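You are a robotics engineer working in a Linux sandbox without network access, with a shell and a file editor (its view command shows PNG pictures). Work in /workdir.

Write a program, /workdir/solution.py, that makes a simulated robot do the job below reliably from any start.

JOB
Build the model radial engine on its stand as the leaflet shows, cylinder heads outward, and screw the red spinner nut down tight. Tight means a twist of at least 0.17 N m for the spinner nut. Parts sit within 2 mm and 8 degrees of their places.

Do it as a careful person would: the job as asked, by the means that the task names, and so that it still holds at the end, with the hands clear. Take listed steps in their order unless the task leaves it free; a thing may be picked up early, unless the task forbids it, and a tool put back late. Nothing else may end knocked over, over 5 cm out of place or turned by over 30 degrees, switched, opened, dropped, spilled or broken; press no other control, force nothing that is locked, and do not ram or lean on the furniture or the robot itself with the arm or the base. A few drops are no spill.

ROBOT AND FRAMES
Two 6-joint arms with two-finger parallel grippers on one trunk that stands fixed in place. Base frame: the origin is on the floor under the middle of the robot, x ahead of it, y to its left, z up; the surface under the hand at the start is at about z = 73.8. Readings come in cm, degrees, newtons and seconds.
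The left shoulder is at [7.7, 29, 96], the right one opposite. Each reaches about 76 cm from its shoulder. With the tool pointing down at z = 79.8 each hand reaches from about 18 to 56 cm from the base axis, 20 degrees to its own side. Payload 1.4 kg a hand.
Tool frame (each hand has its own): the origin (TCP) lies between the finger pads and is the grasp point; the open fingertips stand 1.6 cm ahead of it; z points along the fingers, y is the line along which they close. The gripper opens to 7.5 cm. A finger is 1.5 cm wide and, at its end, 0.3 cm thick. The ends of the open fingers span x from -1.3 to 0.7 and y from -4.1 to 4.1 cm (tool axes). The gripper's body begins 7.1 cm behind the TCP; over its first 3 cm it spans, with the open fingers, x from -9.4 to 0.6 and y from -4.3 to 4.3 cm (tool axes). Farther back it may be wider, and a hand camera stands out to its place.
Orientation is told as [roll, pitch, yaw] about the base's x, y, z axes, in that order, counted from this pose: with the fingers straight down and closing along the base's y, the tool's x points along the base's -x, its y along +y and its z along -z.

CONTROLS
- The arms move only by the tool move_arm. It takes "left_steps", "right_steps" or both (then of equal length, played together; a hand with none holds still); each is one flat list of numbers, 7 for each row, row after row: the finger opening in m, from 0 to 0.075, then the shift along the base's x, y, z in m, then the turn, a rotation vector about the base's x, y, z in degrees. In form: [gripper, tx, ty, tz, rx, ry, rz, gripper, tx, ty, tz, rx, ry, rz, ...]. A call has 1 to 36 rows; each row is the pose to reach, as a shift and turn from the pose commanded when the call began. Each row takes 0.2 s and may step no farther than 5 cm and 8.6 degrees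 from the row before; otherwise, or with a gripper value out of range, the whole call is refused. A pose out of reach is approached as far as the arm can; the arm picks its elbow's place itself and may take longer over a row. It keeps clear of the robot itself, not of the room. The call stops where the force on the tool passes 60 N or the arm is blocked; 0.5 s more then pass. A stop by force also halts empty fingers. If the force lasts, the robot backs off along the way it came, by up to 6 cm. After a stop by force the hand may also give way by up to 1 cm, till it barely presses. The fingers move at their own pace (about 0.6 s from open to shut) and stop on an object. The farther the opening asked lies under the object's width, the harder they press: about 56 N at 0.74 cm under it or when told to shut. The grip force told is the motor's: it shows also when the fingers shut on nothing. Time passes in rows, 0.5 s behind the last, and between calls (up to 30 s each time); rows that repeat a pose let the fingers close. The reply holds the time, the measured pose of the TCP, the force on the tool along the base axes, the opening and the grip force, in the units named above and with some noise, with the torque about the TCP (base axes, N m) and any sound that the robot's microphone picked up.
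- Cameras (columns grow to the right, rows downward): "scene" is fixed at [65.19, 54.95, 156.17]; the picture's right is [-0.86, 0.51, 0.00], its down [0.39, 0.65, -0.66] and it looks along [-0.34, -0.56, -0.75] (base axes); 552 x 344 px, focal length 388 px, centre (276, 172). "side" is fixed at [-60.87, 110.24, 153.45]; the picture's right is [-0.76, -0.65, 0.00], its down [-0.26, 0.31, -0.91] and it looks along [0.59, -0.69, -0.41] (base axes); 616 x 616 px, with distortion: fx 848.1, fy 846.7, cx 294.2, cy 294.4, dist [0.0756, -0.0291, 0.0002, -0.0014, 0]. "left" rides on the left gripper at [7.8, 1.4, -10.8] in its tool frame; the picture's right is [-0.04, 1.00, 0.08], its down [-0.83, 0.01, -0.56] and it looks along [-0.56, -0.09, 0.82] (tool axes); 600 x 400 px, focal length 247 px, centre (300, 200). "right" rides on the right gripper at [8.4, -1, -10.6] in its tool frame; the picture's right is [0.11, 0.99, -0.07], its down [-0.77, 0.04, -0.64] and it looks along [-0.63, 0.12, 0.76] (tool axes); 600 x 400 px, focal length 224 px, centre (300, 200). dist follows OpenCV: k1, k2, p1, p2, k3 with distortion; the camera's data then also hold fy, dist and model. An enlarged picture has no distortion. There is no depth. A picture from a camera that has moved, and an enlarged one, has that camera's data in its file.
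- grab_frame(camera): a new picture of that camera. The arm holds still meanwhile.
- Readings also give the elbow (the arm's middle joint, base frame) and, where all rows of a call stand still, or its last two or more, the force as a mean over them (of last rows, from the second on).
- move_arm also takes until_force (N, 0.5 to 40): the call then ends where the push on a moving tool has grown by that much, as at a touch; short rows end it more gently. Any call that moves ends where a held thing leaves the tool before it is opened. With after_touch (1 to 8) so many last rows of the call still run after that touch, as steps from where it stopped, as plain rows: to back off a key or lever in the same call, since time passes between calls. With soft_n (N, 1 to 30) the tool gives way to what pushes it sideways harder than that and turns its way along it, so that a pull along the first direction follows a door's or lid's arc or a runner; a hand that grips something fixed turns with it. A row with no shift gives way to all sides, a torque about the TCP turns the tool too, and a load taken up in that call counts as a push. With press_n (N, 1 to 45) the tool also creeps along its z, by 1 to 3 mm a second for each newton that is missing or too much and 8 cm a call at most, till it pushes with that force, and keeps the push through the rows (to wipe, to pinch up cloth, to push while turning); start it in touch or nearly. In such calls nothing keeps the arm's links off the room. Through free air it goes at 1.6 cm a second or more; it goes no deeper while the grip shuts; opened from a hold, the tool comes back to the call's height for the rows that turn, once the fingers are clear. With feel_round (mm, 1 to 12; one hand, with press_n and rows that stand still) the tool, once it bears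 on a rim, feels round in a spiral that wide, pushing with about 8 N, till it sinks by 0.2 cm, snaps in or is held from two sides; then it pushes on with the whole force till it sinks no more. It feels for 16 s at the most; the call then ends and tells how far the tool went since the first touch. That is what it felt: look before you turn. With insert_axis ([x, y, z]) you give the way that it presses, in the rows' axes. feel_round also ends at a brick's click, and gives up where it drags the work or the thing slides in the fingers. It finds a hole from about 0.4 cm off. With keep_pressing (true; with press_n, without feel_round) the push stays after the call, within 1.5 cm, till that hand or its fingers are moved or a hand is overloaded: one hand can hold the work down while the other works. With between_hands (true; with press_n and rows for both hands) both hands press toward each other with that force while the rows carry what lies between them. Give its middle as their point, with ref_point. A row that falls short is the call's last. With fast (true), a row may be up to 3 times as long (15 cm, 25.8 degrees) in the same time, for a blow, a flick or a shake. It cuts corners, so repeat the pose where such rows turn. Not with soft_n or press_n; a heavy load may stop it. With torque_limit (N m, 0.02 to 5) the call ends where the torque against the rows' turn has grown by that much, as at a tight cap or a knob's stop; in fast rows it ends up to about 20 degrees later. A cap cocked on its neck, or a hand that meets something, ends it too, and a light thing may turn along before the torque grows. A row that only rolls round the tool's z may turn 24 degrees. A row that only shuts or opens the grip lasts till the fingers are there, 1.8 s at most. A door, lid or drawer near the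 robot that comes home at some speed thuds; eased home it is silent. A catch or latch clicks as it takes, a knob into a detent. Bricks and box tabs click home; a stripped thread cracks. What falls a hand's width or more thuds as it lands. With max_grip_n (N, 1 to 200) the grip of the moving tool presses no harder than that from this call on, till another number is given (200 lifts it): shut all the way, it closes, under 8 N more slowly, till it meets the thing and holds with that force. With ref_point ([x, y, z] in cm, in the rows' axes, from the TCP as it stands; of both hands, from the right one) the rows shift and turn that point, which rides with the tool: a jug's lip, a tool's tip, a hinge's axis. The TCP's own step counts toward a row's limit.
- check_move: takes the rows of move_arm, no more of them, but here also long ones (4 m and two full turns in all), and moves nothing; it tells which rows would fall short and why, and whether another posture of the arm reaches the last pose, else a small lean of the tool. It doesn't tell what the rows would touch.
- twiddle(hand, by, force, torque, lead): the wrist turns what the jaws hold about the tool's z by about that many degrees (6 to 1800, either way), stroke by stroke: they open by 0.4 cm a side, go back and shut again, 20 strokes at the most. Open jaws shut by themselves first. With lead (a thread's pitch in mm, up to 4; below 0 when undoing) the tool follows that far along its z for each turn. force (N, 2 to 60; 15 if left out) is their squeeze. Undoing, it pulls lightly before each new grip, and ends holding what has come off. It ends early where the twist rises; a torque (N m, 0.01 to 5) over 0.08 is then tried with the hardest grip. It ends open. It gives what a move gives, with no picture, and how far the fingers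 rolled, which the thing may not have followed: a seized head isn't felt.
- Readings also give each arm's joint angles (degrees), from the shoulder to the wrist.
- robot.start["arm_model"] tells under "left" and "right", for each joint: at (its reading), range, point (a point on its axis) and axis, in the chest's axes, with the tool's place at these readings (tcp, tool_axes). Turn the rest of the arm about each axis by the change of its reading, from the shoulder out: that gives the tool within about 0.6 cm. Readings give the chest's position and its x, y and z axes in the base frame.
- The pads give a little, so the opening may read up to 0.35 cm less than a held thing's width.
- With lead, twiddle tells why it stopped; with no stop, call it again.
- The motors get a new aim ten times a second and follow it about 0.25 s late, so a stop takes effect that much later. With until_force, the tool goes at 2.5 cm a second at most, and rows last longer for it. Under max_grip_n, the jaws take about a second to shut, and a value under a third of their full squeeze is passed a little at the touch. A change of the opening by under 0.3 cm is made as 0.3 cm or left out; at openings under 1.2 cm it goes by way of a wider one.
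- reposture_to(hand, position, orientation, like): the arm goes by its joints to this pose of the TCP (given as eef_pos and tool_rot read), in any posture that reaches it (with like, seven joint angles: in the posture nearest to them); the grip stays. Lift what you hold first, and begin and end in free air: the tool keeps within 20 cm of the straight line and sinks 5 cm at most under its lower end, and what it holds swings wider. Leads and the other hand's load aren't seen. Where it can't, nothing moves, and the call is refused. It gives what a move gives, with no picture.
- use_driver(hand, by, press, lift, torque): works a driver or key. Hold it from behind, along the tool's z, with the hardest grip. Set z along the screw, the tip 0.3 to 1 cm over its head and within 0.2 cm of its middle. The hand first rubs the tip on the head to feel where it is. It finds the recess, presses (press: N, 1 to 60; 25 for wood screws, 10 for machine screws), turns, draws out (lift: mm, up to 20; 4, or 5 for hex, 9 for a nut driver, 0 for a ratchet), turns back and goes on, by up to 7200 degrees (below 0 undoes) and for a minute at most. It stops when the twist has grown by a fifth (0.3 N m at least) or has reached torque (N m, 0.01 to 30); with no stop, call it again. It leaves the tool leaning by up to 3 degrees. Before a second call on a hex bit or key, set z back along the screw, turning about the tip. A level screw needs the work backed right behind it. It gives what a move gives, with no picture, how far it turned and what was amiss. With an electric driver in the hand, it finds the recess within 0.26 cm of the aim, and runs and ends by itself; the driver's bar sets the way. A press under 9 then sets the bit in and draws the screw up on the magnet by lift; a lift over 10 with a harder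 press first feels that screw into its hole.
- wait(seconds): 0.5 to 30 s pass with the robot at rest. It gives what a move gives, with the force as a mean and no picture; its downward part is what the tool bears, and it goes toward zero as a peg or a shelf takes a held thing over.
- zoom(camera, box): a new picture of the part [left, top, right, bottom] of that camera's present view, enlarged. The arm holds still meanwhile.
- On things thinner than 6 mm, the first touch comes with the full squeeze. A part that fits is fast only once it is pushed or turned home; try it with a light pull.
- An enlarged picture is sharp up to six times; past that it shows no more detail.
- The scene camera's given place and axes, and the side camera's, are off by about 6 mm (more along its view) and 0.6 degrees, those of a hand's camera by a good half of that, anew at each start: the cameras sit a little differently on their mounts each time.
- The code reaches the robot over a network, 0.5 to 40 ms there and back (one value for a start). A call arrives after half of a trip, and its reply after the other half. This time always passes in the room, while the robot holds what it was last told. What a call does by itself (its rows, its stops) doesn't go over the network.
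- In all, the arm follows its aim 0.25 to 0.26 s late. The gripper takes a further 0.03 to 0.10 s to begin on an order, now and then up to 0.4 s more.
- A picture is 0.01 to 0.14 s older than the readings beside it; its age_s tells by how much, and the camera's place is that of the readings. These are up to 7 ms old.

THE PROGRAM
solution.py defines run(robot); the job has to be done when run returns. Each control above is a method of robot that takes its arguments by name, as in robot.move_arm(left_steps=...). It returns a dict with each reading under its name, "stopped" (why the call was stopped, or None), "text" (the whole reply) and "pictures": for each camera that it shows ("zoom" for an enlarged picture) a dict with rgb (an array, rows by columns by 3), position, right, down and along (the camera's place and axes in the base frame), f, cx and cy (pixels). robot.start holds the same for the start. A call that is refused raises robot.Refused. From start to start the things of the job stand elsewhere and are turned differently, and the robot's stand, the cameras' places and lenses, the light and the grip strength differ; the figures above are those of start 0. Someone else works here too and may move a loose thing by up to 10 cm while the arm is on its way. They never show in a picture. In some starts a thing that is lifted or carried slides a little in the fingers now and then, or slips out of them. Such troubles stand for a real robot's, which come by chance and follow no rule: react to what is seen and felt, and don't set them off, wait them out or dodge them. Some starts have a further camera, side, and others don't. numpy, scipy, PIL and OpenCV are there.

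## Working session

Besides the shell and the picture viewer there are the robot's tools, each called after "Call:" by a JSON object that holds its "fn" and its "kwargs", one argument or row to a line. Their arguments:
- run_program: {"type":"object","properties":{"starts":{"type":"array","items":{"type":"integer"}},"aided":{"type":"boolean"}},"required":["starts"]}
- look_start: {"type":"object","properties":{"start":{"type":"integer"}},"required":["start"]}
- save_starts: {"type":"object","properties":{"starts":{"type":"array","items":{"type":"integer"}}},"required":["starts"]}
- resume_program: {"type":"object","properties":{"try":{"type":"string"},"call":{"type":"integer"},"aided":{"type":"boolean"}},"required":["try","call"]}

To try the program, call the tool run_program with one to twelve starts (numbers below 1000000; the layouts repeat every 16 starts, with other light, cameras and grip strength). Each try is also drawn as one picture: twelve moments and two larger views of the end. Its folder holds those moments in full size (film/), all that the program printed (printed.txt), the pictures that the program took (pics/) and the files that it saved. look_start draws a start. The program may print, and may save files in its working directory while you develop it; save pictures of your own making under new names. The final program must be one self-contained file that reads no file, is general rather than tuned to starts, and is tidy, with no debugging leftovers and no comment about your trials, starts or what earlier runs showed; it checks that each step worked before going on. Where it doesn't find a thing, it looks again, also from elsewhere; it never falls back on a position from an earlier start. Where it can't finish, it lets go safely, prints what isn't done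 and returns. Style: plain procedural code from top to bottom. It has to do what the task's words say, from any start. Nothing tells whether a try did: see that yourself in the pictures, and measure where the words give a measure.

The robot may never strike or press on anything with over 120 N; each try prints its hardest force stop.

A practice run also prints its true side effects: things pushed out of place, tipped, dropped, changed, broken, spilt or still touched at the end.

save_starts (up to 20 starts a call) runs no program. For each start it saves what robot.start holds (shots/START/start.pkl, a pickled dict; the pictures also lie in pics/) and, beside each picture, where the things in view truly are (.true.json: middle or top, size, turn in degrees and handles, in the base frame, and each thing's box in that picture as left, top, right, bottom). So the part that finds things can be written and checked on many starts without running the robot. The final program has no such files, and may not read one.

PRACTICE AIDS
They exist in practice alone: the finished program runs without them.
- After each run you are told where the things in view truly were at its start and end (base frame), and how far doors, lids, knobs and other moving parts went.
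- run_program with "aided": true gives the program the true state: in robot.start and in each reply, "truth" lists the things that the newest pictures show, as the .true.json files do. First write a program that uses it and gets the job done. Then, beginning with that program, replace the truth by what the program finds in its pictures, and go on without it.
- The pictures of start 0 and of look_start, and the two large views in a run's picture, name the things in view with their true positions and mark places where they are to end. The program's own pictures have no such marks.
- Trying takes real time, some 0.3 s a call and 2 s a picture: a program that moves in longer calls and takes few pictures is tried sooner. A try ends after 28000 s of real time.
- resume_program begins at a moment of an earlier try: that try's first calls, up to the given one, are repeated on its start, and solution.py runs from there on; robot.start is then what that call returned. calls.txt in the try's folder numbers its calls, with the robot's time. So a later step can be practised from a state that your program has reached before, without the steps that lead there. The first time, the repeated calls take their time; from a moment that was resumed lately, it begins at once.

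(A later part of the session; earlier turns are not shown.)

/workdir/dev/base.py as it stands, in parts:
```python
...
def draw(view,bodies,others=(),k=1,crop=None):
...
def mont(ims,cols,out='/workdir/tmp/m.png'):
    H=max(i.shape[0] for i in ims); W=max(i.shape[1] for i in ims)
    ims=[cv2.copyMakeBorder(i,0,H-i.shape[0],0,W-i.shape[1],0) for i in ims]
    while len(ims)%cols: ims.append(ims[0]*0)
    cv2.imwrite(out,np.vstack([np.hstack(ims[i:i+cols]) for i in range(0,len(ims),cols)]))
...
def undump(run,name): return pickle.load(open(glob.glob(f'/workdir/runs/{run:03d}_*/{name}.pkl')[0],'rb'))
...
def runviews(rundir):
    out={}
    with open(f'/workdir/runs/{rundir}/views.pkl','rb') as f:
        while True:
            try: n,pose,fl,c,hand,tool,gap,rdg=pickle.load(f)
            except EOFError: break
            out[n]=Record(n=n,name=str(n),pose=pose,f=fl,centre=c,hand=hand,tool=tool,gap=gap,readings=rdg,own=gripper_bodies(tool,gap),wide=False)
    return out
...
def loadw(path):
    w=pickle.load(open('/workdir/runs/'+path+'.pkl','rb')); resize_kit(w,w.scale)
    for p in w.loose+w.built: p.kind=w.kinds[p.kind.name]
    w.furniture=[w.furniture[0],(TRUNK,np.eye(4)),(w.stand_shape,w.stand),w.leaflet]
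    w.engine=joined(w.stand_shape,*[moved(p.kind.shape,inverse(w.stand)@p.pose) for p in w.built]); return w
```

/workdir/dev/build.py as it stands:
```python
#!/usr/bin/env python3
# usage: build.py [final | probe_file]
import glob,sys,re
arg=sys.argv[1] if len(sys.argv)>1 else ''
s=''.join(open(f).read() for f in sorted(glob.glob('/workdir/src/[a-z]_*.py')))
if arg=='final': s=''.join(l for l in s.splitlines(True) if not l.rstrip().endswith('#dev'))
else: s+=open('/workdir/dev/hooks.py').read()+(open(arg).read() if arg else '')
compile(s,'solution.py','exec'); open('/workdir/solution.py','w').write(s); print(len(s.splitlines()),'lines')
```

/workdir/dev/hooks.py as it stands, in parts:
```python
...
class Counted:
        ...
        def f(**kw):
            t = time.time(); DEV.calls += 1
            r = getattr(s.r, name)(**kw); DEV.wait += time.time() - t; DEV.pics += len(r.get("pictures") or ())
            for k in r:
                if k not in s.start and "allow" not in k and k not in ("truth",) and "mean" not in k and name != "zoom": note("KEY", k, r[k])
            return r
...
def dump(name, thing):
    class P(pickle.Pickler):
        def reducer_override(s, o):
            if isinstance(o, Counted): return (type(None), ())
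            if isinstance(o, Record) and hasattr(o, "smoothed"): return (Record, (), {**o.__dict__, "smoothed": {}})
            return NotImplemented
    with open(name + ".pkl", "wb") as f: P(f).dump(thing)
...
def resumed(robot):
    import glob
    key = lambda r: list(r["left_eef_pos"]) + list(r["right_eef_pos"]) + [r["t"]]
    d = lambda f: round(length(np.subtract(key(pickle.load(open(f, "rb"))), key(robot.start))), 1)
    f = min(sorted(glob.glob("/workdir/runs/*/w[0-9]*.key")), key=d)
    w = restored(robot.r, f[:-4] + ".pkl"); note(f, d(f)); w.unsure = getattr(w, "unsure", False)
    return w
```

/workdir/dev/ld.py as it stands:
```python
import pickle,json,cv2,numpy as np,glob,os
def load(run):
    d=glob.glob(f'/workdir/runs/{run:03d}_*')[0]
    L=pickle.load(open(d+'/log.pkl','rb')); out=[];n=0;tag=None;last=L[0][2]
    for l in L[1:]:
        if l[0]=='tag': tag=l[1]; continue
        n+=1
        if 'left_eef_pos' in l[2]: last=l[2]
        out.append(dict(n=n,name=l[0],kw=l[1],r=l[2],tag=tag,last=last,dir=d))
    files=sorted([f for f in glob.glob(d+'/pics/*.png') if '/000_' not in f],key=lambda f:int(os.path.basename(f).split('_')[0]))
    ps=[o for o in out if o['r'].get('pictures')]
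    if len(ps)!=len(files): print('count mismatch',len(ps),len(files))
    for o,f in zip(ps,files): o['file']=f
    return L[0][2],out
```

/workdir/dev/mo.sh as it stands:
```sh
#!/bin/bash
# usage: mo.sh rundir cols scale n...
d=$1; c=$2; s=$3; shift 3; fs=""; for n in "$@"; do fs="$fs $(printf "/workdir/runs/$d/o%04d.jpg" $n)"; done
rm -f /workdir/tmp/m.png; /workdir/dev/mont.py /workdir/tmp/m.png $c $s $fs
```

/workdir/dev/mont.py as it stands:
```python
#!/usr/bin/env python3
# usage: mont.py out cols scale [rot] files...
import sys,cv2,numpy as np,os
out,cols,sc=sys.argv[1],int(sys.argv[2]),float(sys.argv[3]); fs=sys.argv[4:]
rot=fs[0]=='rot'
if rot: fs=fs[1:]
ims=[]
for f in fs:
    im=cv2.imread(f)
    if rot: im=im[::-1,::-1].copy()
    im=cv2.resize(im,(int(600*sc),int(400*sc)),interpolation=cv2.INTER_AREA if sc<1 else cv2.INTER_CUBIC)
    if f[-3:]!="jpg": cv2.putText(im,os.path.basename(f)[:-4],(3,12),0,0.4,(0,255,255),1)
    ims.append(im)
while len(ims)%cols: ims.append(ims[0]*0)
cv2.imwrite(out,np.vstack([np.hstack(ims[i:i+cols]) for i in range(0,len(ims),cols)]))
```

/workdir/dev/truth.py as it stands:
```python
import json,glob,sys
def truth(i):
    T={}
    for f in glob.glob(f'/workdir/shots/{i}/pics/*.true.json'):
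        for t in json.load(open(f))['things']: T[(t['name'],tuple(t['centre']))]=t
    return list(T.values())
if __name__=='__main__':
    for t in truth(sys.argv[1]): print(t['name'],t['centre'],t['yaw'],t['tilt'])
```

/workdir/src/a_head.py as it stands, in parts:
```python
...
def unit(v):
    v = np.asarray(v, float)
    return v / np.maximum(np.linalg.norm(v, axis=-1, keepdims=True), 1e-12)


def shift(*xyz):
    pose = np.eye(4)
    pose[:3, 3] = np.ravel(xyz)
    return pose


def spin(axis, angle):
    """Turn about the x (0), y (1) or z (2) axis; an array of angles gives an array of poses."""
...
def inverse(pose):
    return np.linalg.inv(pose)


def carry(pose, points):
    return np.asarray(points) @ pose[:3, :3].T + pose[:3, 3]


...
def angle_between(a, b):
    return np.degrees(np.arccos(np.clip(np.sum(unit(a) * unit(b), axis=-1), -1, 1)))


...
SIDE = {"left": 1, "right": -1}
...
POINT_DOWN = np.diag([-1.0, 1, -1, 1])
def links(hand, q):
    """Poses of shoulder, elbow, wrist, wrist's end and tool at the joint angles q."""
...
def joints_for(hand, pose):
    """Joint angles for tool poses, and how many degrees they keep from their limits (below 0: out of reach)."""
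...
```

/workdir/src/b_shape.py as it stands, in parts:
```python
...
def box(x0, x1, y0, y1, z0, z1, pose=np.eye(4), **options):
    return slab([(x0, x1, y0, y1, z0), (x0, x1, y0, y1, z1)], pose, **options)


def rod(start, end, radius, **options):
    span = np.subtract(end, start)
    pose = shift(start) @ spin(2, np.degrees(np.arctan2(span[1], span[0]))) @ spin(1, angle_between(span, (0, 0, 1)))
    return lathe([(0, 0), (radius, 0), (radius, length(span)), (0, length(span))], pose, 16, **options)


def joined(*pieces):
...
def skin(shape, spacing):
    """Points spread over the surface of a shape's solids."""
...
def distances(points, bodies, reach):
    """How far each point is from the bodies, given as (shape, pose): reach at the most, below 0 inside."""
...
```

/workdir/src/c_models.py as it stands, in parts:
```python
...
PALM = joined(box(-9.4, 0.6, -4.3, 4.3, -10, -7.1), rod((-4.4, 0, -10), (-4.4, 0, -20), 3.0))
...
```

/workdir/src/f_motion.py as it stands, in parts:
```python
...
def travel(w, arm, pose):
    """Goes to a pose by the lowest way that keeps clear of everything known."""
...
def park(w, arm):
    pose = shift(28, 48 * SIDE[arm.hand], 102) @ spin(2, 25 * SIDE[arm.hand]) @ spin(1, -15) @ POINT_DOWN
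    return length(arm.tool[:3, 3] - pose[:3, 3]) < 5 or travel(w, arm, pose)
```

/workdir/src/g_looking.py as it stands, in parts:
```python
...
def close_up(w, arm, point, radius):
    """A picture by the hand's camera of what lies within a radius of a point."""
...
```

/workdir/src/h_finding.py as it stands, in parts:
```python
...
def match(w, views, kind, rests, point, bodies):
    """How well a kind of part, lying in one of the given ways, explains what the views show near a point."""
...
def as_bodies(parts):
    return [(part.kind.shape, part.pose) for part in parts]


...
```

```bash
cd /workdir; cat > dev/lg.sh <<'E'
#!/bin/bash
# usage: lg.sh rundir pattern from_call to_call [width]
awk -v a=${3:-0} -v b=${4:-99999} '{ if (match($0,/ c[0-9]+ p/)) { c=substr($0,RSTART+2,RLENGTH-4)+0; if (c>=a && c<=b) print } }' /workdir/runs/$1/log.txt | grep -E "$2" | sed -E 's/^\[ *[0-9]+s //; s/ +/ /g; s/\[ /[/g; s/ \]/]/g; s/np.float64//g' | cut -c1-${5:-130}
E
chmod +x dev/lg.sh; ODD="LOST|BAD|REPLAN|tight tr|STOP|AGAIN|PUT BACK|KEY"; for s in 1 3 4 5 9 10 11 14; do echo "== $s: $(grep -oE "$ODD" runs/022_start$s/log.txt | sort | uniq -c | tr -s ' \n' ' ')"; done; dev/lg.sh 022_start3 "checkpoint|doubtful|plan|$ODD" 0 420 | tail -12;  dev/lg.sh 022_start5 . 73 175 | grep -v engine
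```

```text
== 1:  1 AGAIN 1 BAD 3 KEY 3 STOP 2 tight tr 
== 3:  11 AGAIN 1 BAD 1 REPLAN 
== 4:  2 KEY 2 STOP 
== 5:  1 AGAIN 479 KEY 1 PUT BACK 10 STOP 
== 9:  1 AGAIN 2 KEY 2 STOP 
== 10:  1 BAD 2 KEY 2 STOP 
== 11:  13 AGAIN 1 BAD 500 KEY 2 PUT BACK 14 STOP 
== 14:  11 AGAIN 1 BAD 3 KEY 1 PUT BACK 3 STOP 6 tight tr 
c291 p166] ==== checkpoint 291 built 7
c291 p166] plan cylinder 109 [('l', 1.6, 38), ('l', 1.3, 38), ('r', 0.3, 14), ('r', 0.3, 14)]
c304 p169] ==== checkpoint 304 built 7
c304 p169] plan cylinder 12 [('r', 0.3, 14), ('r', 0.3, 14)]
c327 p179] ==== checkpoint 327 built 8
c327 p179] plan cylinder 96 [('r', 5.5, 39), ('r', 2.0, 39)]
c365 p201] ==== checkpoint 365 built 9
c365 p201] ==== checkpoint 365 built 9
c365 p201] LOOK AGAIN
c409 p237] doubtful []
c409 p237] ==== checkpoint 409 built 9
c409 p237] LOOK AGAIN
c75 p55] lying crankshaft 0.78 0.78 [-0.46 0.31 -0.16 0.45 1.4 0.25] lean 1.48 z -0.16
c77 p55] at [-0.05 -0.12 0.09 -0.02 -0.19 -0.01]
c78 p55] shut 0.93 1.01 [-0.06 -0.11 0.08 0.05 -0.19 -0.04]
c80 p56] held [0.78 0.8 0.79 0.79] 314 [-0.14 0.01 0.28 -0.59 0.46 -0.02] gap 0.93
c82 p57] held [0.77] 315 [0.01 -0.02 0. -0.51 0.49 -0.69] gap 0.93
c85 p59] held [0.78] 317 [0.01 0. -0.01 0.7 0.03 0.68] gap 0.93
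c86 p60] rel [-0.28 0.07 1.43 0.21 0.63 -0.95]
c87 p60] down 0 [0.13 -0.13 -0.02 -0.15 -0.28 0.03] [0.2, -0.5, 0.6]
c88 p61] held [0.65 0.65 0.63 0.68] 228 [-0.14 -0.01 -0.12 -0.04 -0.78 -0.26] gap 0.93
c89 p62] sits? crankshaft [0.14 -0.19 0.22 -0.89 -0.81 0.25] along 0.22 across 0.24 dist 15.88
c91 p63] held [0.76] 331 [0.31 0.02 -0.25 0.65 1.47 0.62] gap 0.93
c92 p64] rel [-0.44 0.27 1.27 1.17 1.34 -1.11]
c93 p64] down 1 [-0.19 0.08 -0.11 0.24 0.32 -0.23] [-0.9, 1.5, 2.7]
c94 p65] held [0.86] 162 [-0.11 -0. 0.03 -0.37 0.89 -0.15] gap 0.93
c95 p66] sits? crankshaft [-0.03 0.04 0.09 0.85 0.82 0.16] along -0.06 across 0.09 dist 15.6
c99 p68] RELEASED 0.84
c99 p68] sits? crankshaft [-0.03 0.04 -0. 0.3 0.22 0.59] along -0.04 across 0.02 dist 17.93
c99 p68] ==== checkpoint 99 built 1
c99 p68] plan cylinder 13 [('r', 1.3, 38), ('r', 3.1, 38)]
c102 p69] lying cylinder 0.78 0.75 [-0.06 0.04 0.18 -0.27 -0.41 0.39] lean 0.49 z 0.18
c104 p69] at [-0.1 0.14 -0.09 0.07 -0.04 -0.02]
c105 p69] shut 2.78 2.84 [-0.14 0.18 -0.13 0.25 0.02 -0.]
c107 p70] held [0.54 0.42 0.55 0.55] 2413 [0.05 -0.05 0.03 -0.84 -0.15 -1.11] gap 2.75
c109 p71] held [0.53] 1592 [0.01 0. 0.01 0.65 0.26 0.26] gap 2.75
c112 p73] held [0.47 0.47 0.47 0.5] 448 [0.1 -0.05 -0.48 0.51 10.05 -0.87] gap 2.75
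c113 p74] rel [-0.29 -0.09 1.83 -3.42 9.03 2.04]
c114 p74] down 0 [-0.27 -0.07 0.48 -0.47 1.02 0.2] [-1.1, -1.4, 7.3]
c115 p75] held [0.64] 337 [0.03 -0.03 -0.01 -0.89 -0.76 -0.06] gap 2.72
c116 p76] sits? cylinder [0.01 0.04 0.78 1.8 -1.54 1.19] along -0.05 across 0.78 dist 12.51
c118 p77] held [0.52 0.46 0.47 0.47] 105 [-0.03 -0.01 -0.02 -1.11 1.8 -0.54] gap 2.72
c119 p78] rel [-0.32 -0.29 0.84 -1.48 3.87 1.01]
c120 p78] down 1 [-0.27 -0.22 0.53 -0.81 0.81 0.61] [-1.7, -2.3, 9.5]
c121 p79] held [0.63] 46 [-0.03 0.01 0.05 0.07 0.48 0.45] gap 2.72
c122 p80] sits? cylinder [-0.23 -0.24 0.8 0.36 0.18 0.28] along -0.36 across 0.79 dist 12.57
c124 p81] held [0.7] 26 [-0.03 0.01 0.1 0.93 2.02 0.44] gap 2.72
c125 p82] rel [-0.13 -0.2 0.75 -1.63 2.57 -0.49]
c126 p82] down 2 [-0.12 -0.13 0.52 -0.06 1.24 0.3] [-4.3, -2.0, 7.5]
c127 p83] held [0. 0. 0. 0.] 0 [0. 0. -0. 0. -0. 0.] gap 2.72
c128 p84] sits? cylinder [0.4 -0.17 0.44 -0.34 2.31 -0.5] along 0.29 across 0.54 dist 12.68
c130 p85] held [0. 0. 0. 0.] 0 [-0. 0. -0. 0. -0. -0.] gap 2.72
c131 p86] rel [-0.17 -0.14 0.47 -0.52 -0.74 0.24]
c132 p86] down 3 [-0.16 -0.1 0.31 -0.66 0.23 0.21] [-6.8, -3.3, 5.8]
c133 p87] held [0. 0. 0. 0.] 0 [0. 0. -0. -0. -0. -0.] gap 2.72
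c134 p88] sits? cylinder [-0.25 0.06 0.28 0.41 0.85 0.12] along -0.22 across 0.31 dist 12.68
c136 p89] held [0. 0. 0. 0.] 0 [0. 0. -0. -0. -0. -0.] gap 2.72
c137 p90] rel [0.3 -0.14 0.66 -0.99 0.51 0.27]
c138 p90] down 4 [0.3 -0.08 0.42 -0.47 -0.39 0.03] [-3.1, -2.7, 7.4]
c139 p91] held [0. 0. 0. 0.] 0 [-0. -0. 0. 0. 0. 0.] gap 2.72
c140 p92] sits? cylinder [-0.23 0.01 0.23 -0.62 -0.55 -0.49] along -0.22 across 0.25 dist 12.68
c142 p93] held [0. 0. 0. 0.] 0 [-0. -0. 0. -0. 0. -0.] gap 2.72
c143 p94] rel [-0.03 -0.25 0.58 -0.01 0.99 -0.05]
c144 p94] down 5 [-0.02 -0.14 0.27 -0.23 0.03 -0.22] [-5.3, -2.4, 5.3]
c145 p95] held [0. 0. 0. 0.] 0 [0. 0. -0. 0. -0. 0.] gap 2.72
c146 p96] sits? cylinder [-0.32 0.16 0.21 0.25 0.12 -0.3] along -0.26 across 0.33 dist 12.68
c148 p97] held [0. 0. 0. 0.] 0 [0. 0. 0. -0. -0. -0.] gap 2.72
c149 p98] rel [0.04 -0.28 0.66 -0.6 0.36 -0.02]
c150 p98] down 6 [-0.02 -0.11 0.34 -0.32 0.28 -0.02] [-2.3, -2.5, 5.1]
c151 p99] held [0. 0. 0. 0.] 0 [0. 0. 0. -0. 0. 0.] gap 2.72
c152 p100] sits? cylinder [-0.34 -0.04 0.15 -0.44 0.11 -0.12] along -0.34 across 0.16 dist 12.68
c156 p102] RELEASED 0.54
c156 p102] ==== checkpoint 156 built 1
c156 p102] LOOK AGAIN
```

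```bash
cd /workdir && sh dev/mo.sh 022_start5 3 0.7 70 71 72 73 77 101; dev/lg.sh 022_start5 "KEY|STOP" 0 9999 200 | awk '!s[$3 $4 $5 $6]++' | head -6; dev/lg.sh 022_start11 "KEY|STOP" 0 9999 200 | awk '!s[$3 $4 $5 $6]++' | head -4; dev/lg.sh 022_start5 engine 100 125 | head -5
```

```text
c378 p244] KEY the right forearm leant on something, up to 49 N 
c378 p244] KEY hardest press of base, trunk or arm so far 47 N
c378 p244] KEY stops so far 1
c378 p244] KEY stopped in row 28 (right hand) the arm was blocked (forearm on something outside); the commanded pose is now the measured one
c378 p244] STOPPED stopped in row 28 (right hand): the arm was blocked (forearm on something outside); the commanded pose is now the measured one []
c912 p564] KEY right hand out of reach, approached as far as the arm can row 2 (row 2: joint 3 at its end (1 is at the shoulder); short by 1.5 cm and 1.0 degrees)
c142 p92] KEY right hand out of reach, approached as far as the arm can row 1 (row 1: the arm is stretched; short by 1.4 cm and 1.0 degrees)
c142 p92] STOPPED None [('right hand out of reach, approached as far as the arm can', 'row 1 (row 1: the arm is stretched; short by 1.4 cm and 1.0 degrees)')]
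c146 p94] KEY the right forearm leant on something, up to 25 N 
c388 p236] KEY stops so far 1
c110 p72] engine 0.82 1148 [-0.06 0.13 -0.07 0.42 -0.32 -0.03]
c113 p74] engine 0.76 1182 [-0.04 0.01 -0.06 0.23 -0.11 -0.08]
c116 p76] engine 0.49 1360 [-0.46 -0.15 -0.1 -1.25 1.77 -0.52]
c119 p78] engine 0.69 1520 [-0.05 0.14 -0.04 0.23 -0.12 -0.15]
c122 p80] engine 0.5 1392 [-0.11 0.12 -0.14 -0.79 1.09 -0.1]
```

View /workdir/tmp/m.png

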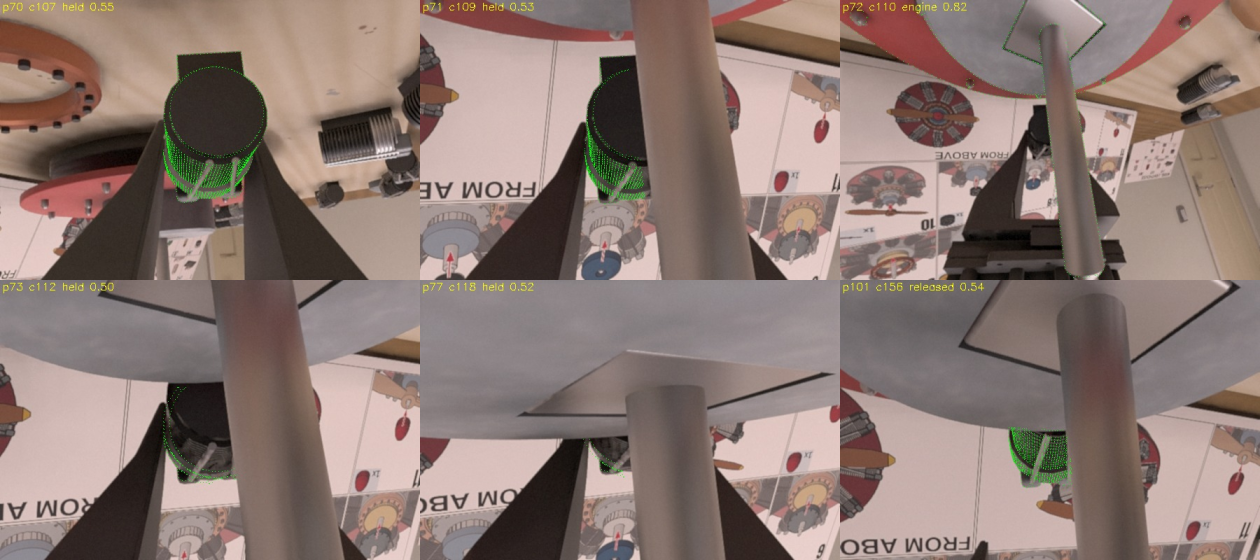

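```bash
cd /workdir && cat > tmp/p11.py <<'E'

def run(robot):
    w=resumed(Counted(robot)); L,R=w.arms['left'],w.arms['right']; out=[]
    for A,B in ((R,L),(L,R)):
        s=SIDE[A.hand]; park(w,B)
        for k,yaw in enumerate((0,-75*s)):
            travel(w,A,shift(42,14*s,88)@spin(2,yaw)@spin(1,-10)@POINT_DOWN)
            if k==0:
                best=None
                for yw,t,z in product(range(0,120,10),range(0,60,5),(92,96,100)):
                    T=shift(40,-6*s,z)@spin(2,yw*s)@spin(1,-t)@POINT_DOWN; q,r=joints_for(B.hand,T); C=T@B.mount
                    a=angle_between(C[:3,:3]@unit((0,-.35,1)),carry(A.tool,(1,0,-13))-C[:3,3])
                    if r>4 and (best is None or a<best[0]): best=(a,T)
                travel(w,B,best[1])
            v=close_up(w,B,carry(A.tool,(1,0,-14)),11); out.append((v,A.hand,A.q,A.gap,A.mount))
        park(w,B); park(w,A)
    dump('br',out)
E
python3 dev/build.py tmp/p11.py; ls runs/022_start5/*.key | sort -V | head -2
```

```text
1756 lines
runs/022_start5/w72.key
runs/022_start5/w99.key
```

Call:
{"fn": "resume_program", "kwargs": {
  "try": "022_start5",
  "call": 73
}}

```text
start 5: the program ran to its end; ended at 125 s after 20 calls; force stops 0; side effects: none; picture: runs/023_start5/film.png
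truly, at the start (base frame, cm): engine stand middle [56.4, -10.2, 77.0], turned 166.0 degrees; model crankshaft middle [62.4, 21.4, 78.9], turned -53.0 degrees; finned cylinder middle [62.5, -39.9, 75.5], turned -79.0 degrees; finned cylinder middle [34.8, -15.5, 75.1], turned -133.0 degrees; finned cylinder middle [40.2, -9.6, 75.5], turned 173.0 degrees; finned cylinder middle [48.5, 18.9, 75.5], turned 64.0 degrees; finned cylinder middle [38.4, 3.2, 75.5], turned 91.0 degrees; finned cylinder middle [60.8, 13.8, 75.5], turned -168.0 degrees; finned cylinder middle [67.5, 27.3, 75.5], turned -177.0 degrees; finned cylinder middle [43.1, -26.9, 75.5], turned 57.0 degrees; finned cylinder middle [40.1, 17.7, 75.5], turned 68.0 degrees; ignition ring middle [52.0, -27.6, 74.5], turned 3.0 degrees; large brass gear middle [36.6, -31.2, 74.6], turned -78.0 degrees; gear cover middle [41.2, 24.8, 74.6], turned -93.0 degrees; small steel gear middle [40.0, -40.5, 74.5], turned -146.0 degrees; nose case middle [40.4, -48.0, 73.8], turned 165.0 degrees
truly, at the end (base frame, cm): engine stand middle [56.4, -10.2, 77.0], turned 166.0 degrees; model crankshaft middle [62.4, 21.4, 78.9], turned -53.0 degrees; finned cylinder middle [62.5, -39.9, 75.5], turned -79.0 degrees; finned cylinder middle [34.8, -15.5, 75.1], turned -133.0 degrees; finned cylinder middle [40.2, -9.6, 75.5], turned 173.0 degrees; finned cylinder middle [48.5, 18.9, 75.5], turned 64.0 degrees; finned cylinder middle [38.4, 3.2, 75.5], turned 91.0 degrees; finned cylinder middle [60.8, 13.8, 75.5], turned -168.0 degrees; finned cylinder middle [67.5, 27.3, 75.5], turned -177.0 degrees; finned cylinder middle [43.1, -26.9, 75.5], turned 57.0 degrees; finned cylinder middle [40.1, 17.7, 75.5], turned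 68.0 degrees; ignition ring middle [52.0, -27.6, 74.5], turned 3.0 degrees; large brass gear middle [36.6, -31.2, 74.6], turned -78.0 degrees; gear cover middle [41.2, 24.8, 74.6], turned -93.0 degrees; small steel gear middle [40.0, -40.5, 74.5], turned -146.0 degrees; nose case middle [40.4, -48.0, 73.8], turned 165.0 degrees
```

```bash
cd /workdir && cat > tmp/t23.py <<'E'
exec(open('/workdir/dev/base.py').read())
ims=[]
for v,h,q,gap,mount in undump(23,'br'):
    sh,el,wr,en,tool=links(h,q); v.own=[]
    cam=joined(box(-1.4,1.4,-1.4,1.4,-2.8,0.2,mount),rod(carry(mount,(0,0,-1.3)),(-4.4,0,-13),0.7))
    WM=joined(rod((3,0,6.5),(-11,0,6.5),3.5),rod((0,-4,0),(0,4,0),3.8))
    v.rgb=(255*(v.rgb/255.)**.7).astype('uint8')
    ims.append(draw(v,[(cam,tool),(PALM,tool),(WM,wr)])); print(h,mount[:3,3],carry(inverse(tool),v.pose[:3,3]))
mont(ims,2)
E
python3 tmp/t23.py
```

```text
right [  9.033  -1.209 -10.648] [ -2.907  35.597 -10.688]
right [  9.033  -1.209 -10.648] [-34.799  11.254   7.652]
left [  7.745   1.539 -11.01 ] [  1.015 -35.446  -7.612]
left [  7.745   1.539 -11.01 ] [-33.106 -12.717   7.701]
```

View /workdir/tmp/m.png

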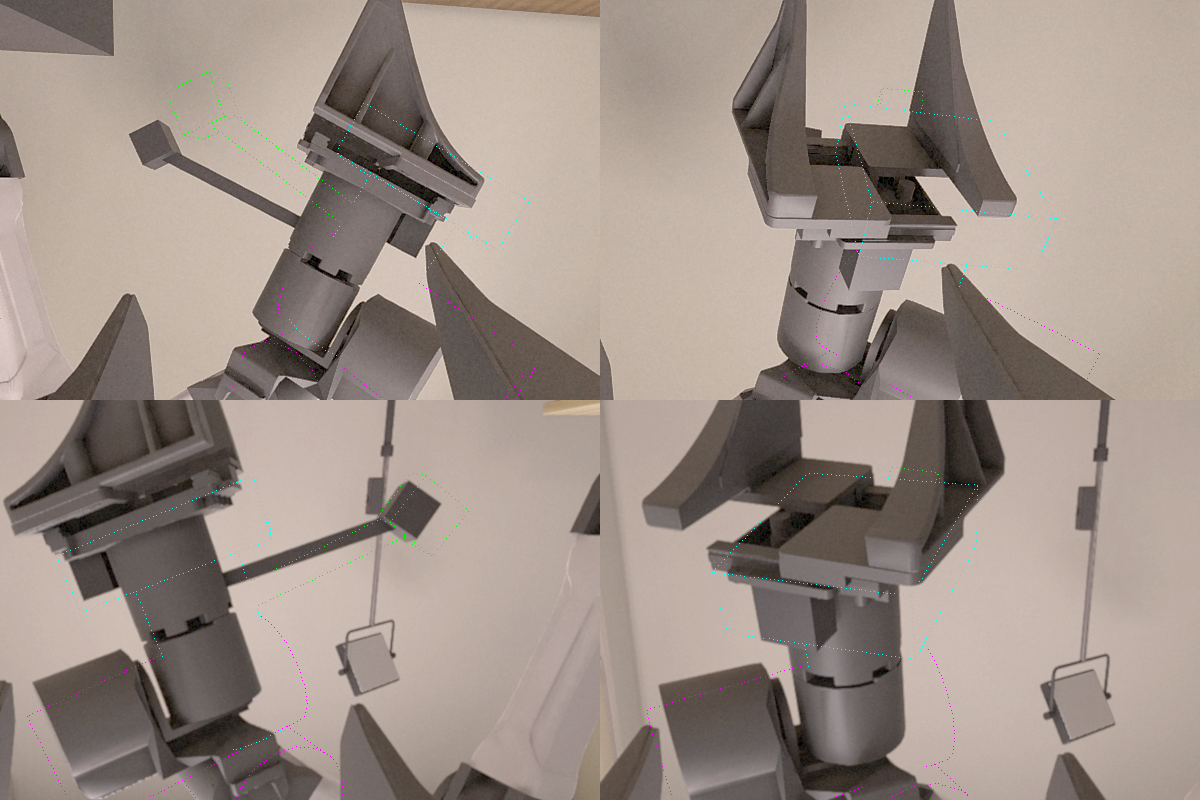

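```bash
cd /workdir && head -1 runs/023_start5/log.txt; cat > tmp/t24.py <<'E'
exec(open('/workdir/dev/base.py').read())
def rep(run,ck,ns):
    w=loadw(f'{run}/w{ck}'); V=runviews(run)
    for n in ns:
        v=V[n]; a=w.arms[v.hand]; q=joints_for(v.hand,v.tool)[0]; sh,el,wr,en,tool=links(v.hand,q)
        P=carry(tool,a.skin); out=[]
        for name,b in (('stand',w.furniture[2]),('crank',as_bodies(w.built)[0]),('leaf',w.leaflet),('table',w.furniture[0])):
            d=distances(P,[b],9); out.append((name,round(d.min(),1),a.skin[d.argmin()].round(1).tolist()))
        print(n,tool[:3,3].round(1),q.round(0),str(out).replace('np.float64',''))
rep('022_start5',99,(73,75,77,81)); rep('022_start5',99,(243,244,245)); rep('022_start11',sorted(int(f.split('/w')[-1][:-4]) for f in glob.glob('runs/022_start11/w*.key'))[2],(92,94,95))
E
python3 tmp/t24.py; dev/lg.sh 022_start11 "plan|sits|down|RELE|STOP|PUT|held" 95 160 110 | head -32
```

```text
[  30s c73 p0] /workdir/runs/019_start0/w73.key 4.5
73 [63.8 -7.2 80.7] [20. 65. 51. 25. 85.  8.] [('stand', (2.1), [8.9, -2.3, -9.3]), ('crank', (1.2), [2.4, -0.5, -11.5]), ('leaf', (8.5), [-9.4, -4.3, -7.1]), ('table', (8.4), [8.9, -2.3, -9.3])]
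75 [63.5 -7.3 79.5] [20. 58. 71.  3. 87. 10.] [('stand', (0.7), [8.3, -0.4, -9.9]), ('crank', (-0.2), [0.6, 0.9, -10.0]), ('leaf', (9.0), [-9.4, -4.3, -10.0]), ('table', (5.3), [8.9, -2.3, -9.3])]
77 [63.6 -7.3 79.8] [20. 59. 67.  9. 89. 10.] [('stand', (0.8), [9.0, -1.5, -9.3]), ('crank', (0.1), [0.6, 0.9, -10.0]), ('leaf', (9.0), [-9.4, -4.3, -10.0]), ('table', (6.2), [8.9, -2.3, -9.3])]
81 [63.5 -7.3 79.7] [21. 58. 72.  3. 90. 10.] [('stand', (0.8), [9.0, -1.5, -9.3]), ('crank', (-0.0), [0.6, 0.9, -10.0]), ('leaf', (9.0), [-9.4, -4.3, -10.0]), ('table', (5.5), [8.9, -2.3, -9.3])]
243 [65.  -6.7 82.5] [18. 58. 69.  2. 77. 11.] [('stand', (0.8), [8.9, -2.3, -9.3]), ('crank', (1.1), [0.6, 2.6, -10.0]), ('leaf', (9.0), [-9.4, -4.3, -10.0]), ('table', (7.1), [8.9, -2.3, -9.3])]
244 [42.3  7.8 81. ] [ 44.  38. 106. -11.  89.  20.] [('stand', (9.0), [-9.4, -4.3, -10.0]), ('crank', (9.0), [-9.4, -4.3, -10.0]), ('leaf', (9.0), [-9.4, -4.3, -10.0]), ('table', (7.0), [8.9, -2.3, -9.3])]
245 [41.3  9.3 81.2] [ 55.  48.  82.  19. 116.  12.] [('stand', (9.0), [-9.4, -4.3, -10.0]), ('crank', (9.0), [-9.4, -4.3, -10.0]), ('leaf', (9.0), [-9.4, -4.3, -10.0]), ('table', (9.0), [-9.4, -4.3, -10.0])]
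92 [62.9 -0.6 79.3] [ 30.  82.  18.  48. 113.  53.] [('stand', (2.4), [9.5, -1.1, -9.7]), ('crank', (0.9), [0.6, 2.6, -10.0]), ('leaf', (9.0), [-9.4, -4.3, -10.0]), ('table', (7.0), [9.4, -2.0, -9.7])]
94 [62.9 -0.5 79.3] [ 30.  84.  15.  49. 113.  53.] [('stand', (2.4), [9.5, -1.1, -9.7]), ('crank', (0.9), [0.6, 2.6, -10.0]), ('leaf', (9.0), [-9.4, -4.3, -10.0]), ('table', (7.0), [9.4, -2.0, -9.7])]
95 [ 38.1  26.5 106. ] [ 6.  9. 75. 80. 92.  6.] [('stand', (9.0), [-9.4, -4.3, -10.0]), ('crank', (9.0), [-9.4, -4.3, -10.0]), ('leaf', (9.0), [-9.4, -4.3, -10.0]), ('table', (9.0), [-9.4, -4.3, -10.0])]
c101 p66] held [0.72 0.72 0.72 0.6] 2444 [0.02 -0.04 -0.05 0.28 -1.07 1.64] gap 2.71
c103 p67] held [0.7] 2428 [0.04 0. -0.03 -0.16 0.2 0.22] gap 2.71
c106 p69] held [0.67] 2201 [-0.02 -0.01 0.02 -0.14 1.78 -0.19] gap 2.71
c108 p70] down 0 [0.11 0.16 0.58 0.15 -0.32 -0.09] [0.0, -0.9, 2.3]
c109 p71] held [0.58 0.53 0.49 0.48] 1813 [-0.2 0.07 0.33 -4.03 4.19 3.87] gap 2.52
c110 p72] sits? cylinder [0.51 0.15 0.45 6.88 1.44 0.8] along 0.28 across 0.63 dist 15.6
c112 p73] held [0.59] 1902 [0.02 0.03 0.01 -0.73 0.27 0.59] gap 2.52
c114 p74] down 1 [0.24 -0.27 -0.04 -0.24 -0.99 -0.7] [-3.7, -3.3, 1.9]
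c115 p75] held [0.62] 1005 [0.11 -0.02 0. 0.14 -3.67 -0.76] gap 2.52
c116 p76] sits? cylinder [0.19 -0.26 -0.05 -2.16 -4.21 -1.52] along 0.25 across 0.21 dist 15.55
c118 p77] held [0.59] 2271 [0.08 0.17 -0.19 -3.83 3.08 1.73] gap 2.52
c120 p78] down 2 [0.06 0.06 -0.05 -0.26 -0.57 -0.44] [6.7, 4.0, 4.8]
c121 p79] held [0.63] 1487 [-0.01 0.16 -0.26 -4.26 -0.63 0.99] gap 2.52
c122 p80] sits? cylinder [0.01 0.04 0.21 2.93 -3.28 1.13] along -0.07 across 0.2 dist 15.13
c124 p81] held [0.61] 2277 [0.03 0. -0.01 0.08 -0.21 0.28] gap 2.52
c126 p82] down 3 [-0.67 -0.85 0.06 -0.11 -0.79 -1.01] [-0.7, -1.6, 1.8]
c127 p83] held [0.6] 1823 [0.08 0.03 -0.13 -0.59 1.15 0.3] gap 2.52
c128 p84] sits? cylinder [-0.79 -0.76 0.29 0.89 -0.24 -0.47] along -0.6 across 0.97 dist 14.96
c130 p85] held [0.56] 1985 [-0.05 -0.01 0.02 0.1 1.08 -0.31] gap 2.52
c132 p86] down 4 [-0.19 -0.18 0.67 0.16 -1.68 -0.34] [1.2, -0.4, 3.3]
c133 p87] held [0.57] 1702 [0.06 -0.01 -0.12 -0.33 1.26 -0.33] gap 2.52
c134 p88] sits? cylinder [-0.39 -0.14 0.78 0.69 -0.76 0.53] along -0.55 across 0.69 dist 14.86
c136 p89] held [0.58] 2048 [-0.07 -0.02 0.17 1.03 -2.06 0.03] gap 2.52
c138 p90] down 5 [-0.02 -0.22 -0.26 0.9 -1.45 -0.5] [-2.3, -1.2, 4.2]
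c139 p91] held [0.57] 1232 [-0.05 -0.01 0.03 0.53 0.81 -0.12] gap 2.52
c140 p92] sits? cylinder [0.07 -0.04 0.01 0.92 -0.63 -0.16] along 0.07 across 0.04 dist 15.09
c142 p92] STOPPED None [('right hand out of reach, approached as far as the arm can', 'row 1 (row 1: the arm i
c144 p94] RELEASED 0.52
```

```bash
cd /workdir && dev/lg.sh 022_start5 . 371 384 150 | grep -v "KEY [hs]" | head -20; sed -n '376,381p' runs/022_start5/calls.txt | cut -c1-250; sed -n '143,147p' runs/022_start11/calls.txt | cut -c1-250; python3 - <<'E'
exec(open('/workdir/dev/base.py').read())
for i in range(16):
    T=truth(i); 
    if i==0: print(type(T), T[0] if isinstance(T,list) else list(T.items())[0])
E
```

```text
c371 p243] engine 0.85 848 [0.13 0.17 -0.26 0.2 0.05 0.13]
c371 p243] sits? cylinder [1.58 0.77 3.2 2.74 -4.65 1.21] along 1.6 across 3.28 dist 13.13
c374 p244] held [0.55] 1967 [-0.01 0. 0.01 0.01 0.12 0.1] gap 2.72
c377 p244] ==== checkpoint 377 built 1
c377 p244] plan cylinder 86 [('r', 1.9, 39), ('r', 8.8, 39)]
c378 p244] KEY the right forearm leant on something, up to 49 N 
c378 p244] STOPPED stopped in row 28 (right hand): the arm was blocked (forearm on something outside); the commanded pose is now the measured one []
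c378 p244] ==== checkpoint 378 built 1
c378 p244] plan cylinder 90 [('r', 2.0, 39), ('r', 8.8, 39)]
c379 p244] KEY the right forearm leant on something, up to 8 N 
c381 p245] lying cylinder 0.74 0.74 [0.28 0.24 0.51 1.6 0.64 0.45] lean 1.72 z 0.51
c383 p245] at [0.07 0.11 0.27 0.13 -0.31 -0.37]
c384 p245] shut 2.75 2.84 [0.1 0.08 0.28 -0.05 -0.33 -0.18]
376 438.7 s move_arm
377 441.2 s move_arm
378 448.5 s move_arm
379 449.7 s reposture_to
380 455.5 s move_arm
381 455.5 s zoom
143 146.9 s zoom
144 147.0 s zoom
145 148.0 s reposture_to
146 153.8 s move_arm
147 156.4 s move_arm
<class 'list'> {'name': 'engine stand', 'centre': [47.3, -0.6, 77.5], 'size': [18.3, 18.3, 5.7], 'yaw': -83.0, 'tilt': 0, 'foot_top_z': [74.7, 80.3], 'box': [188, 162, 295, 248]}
```

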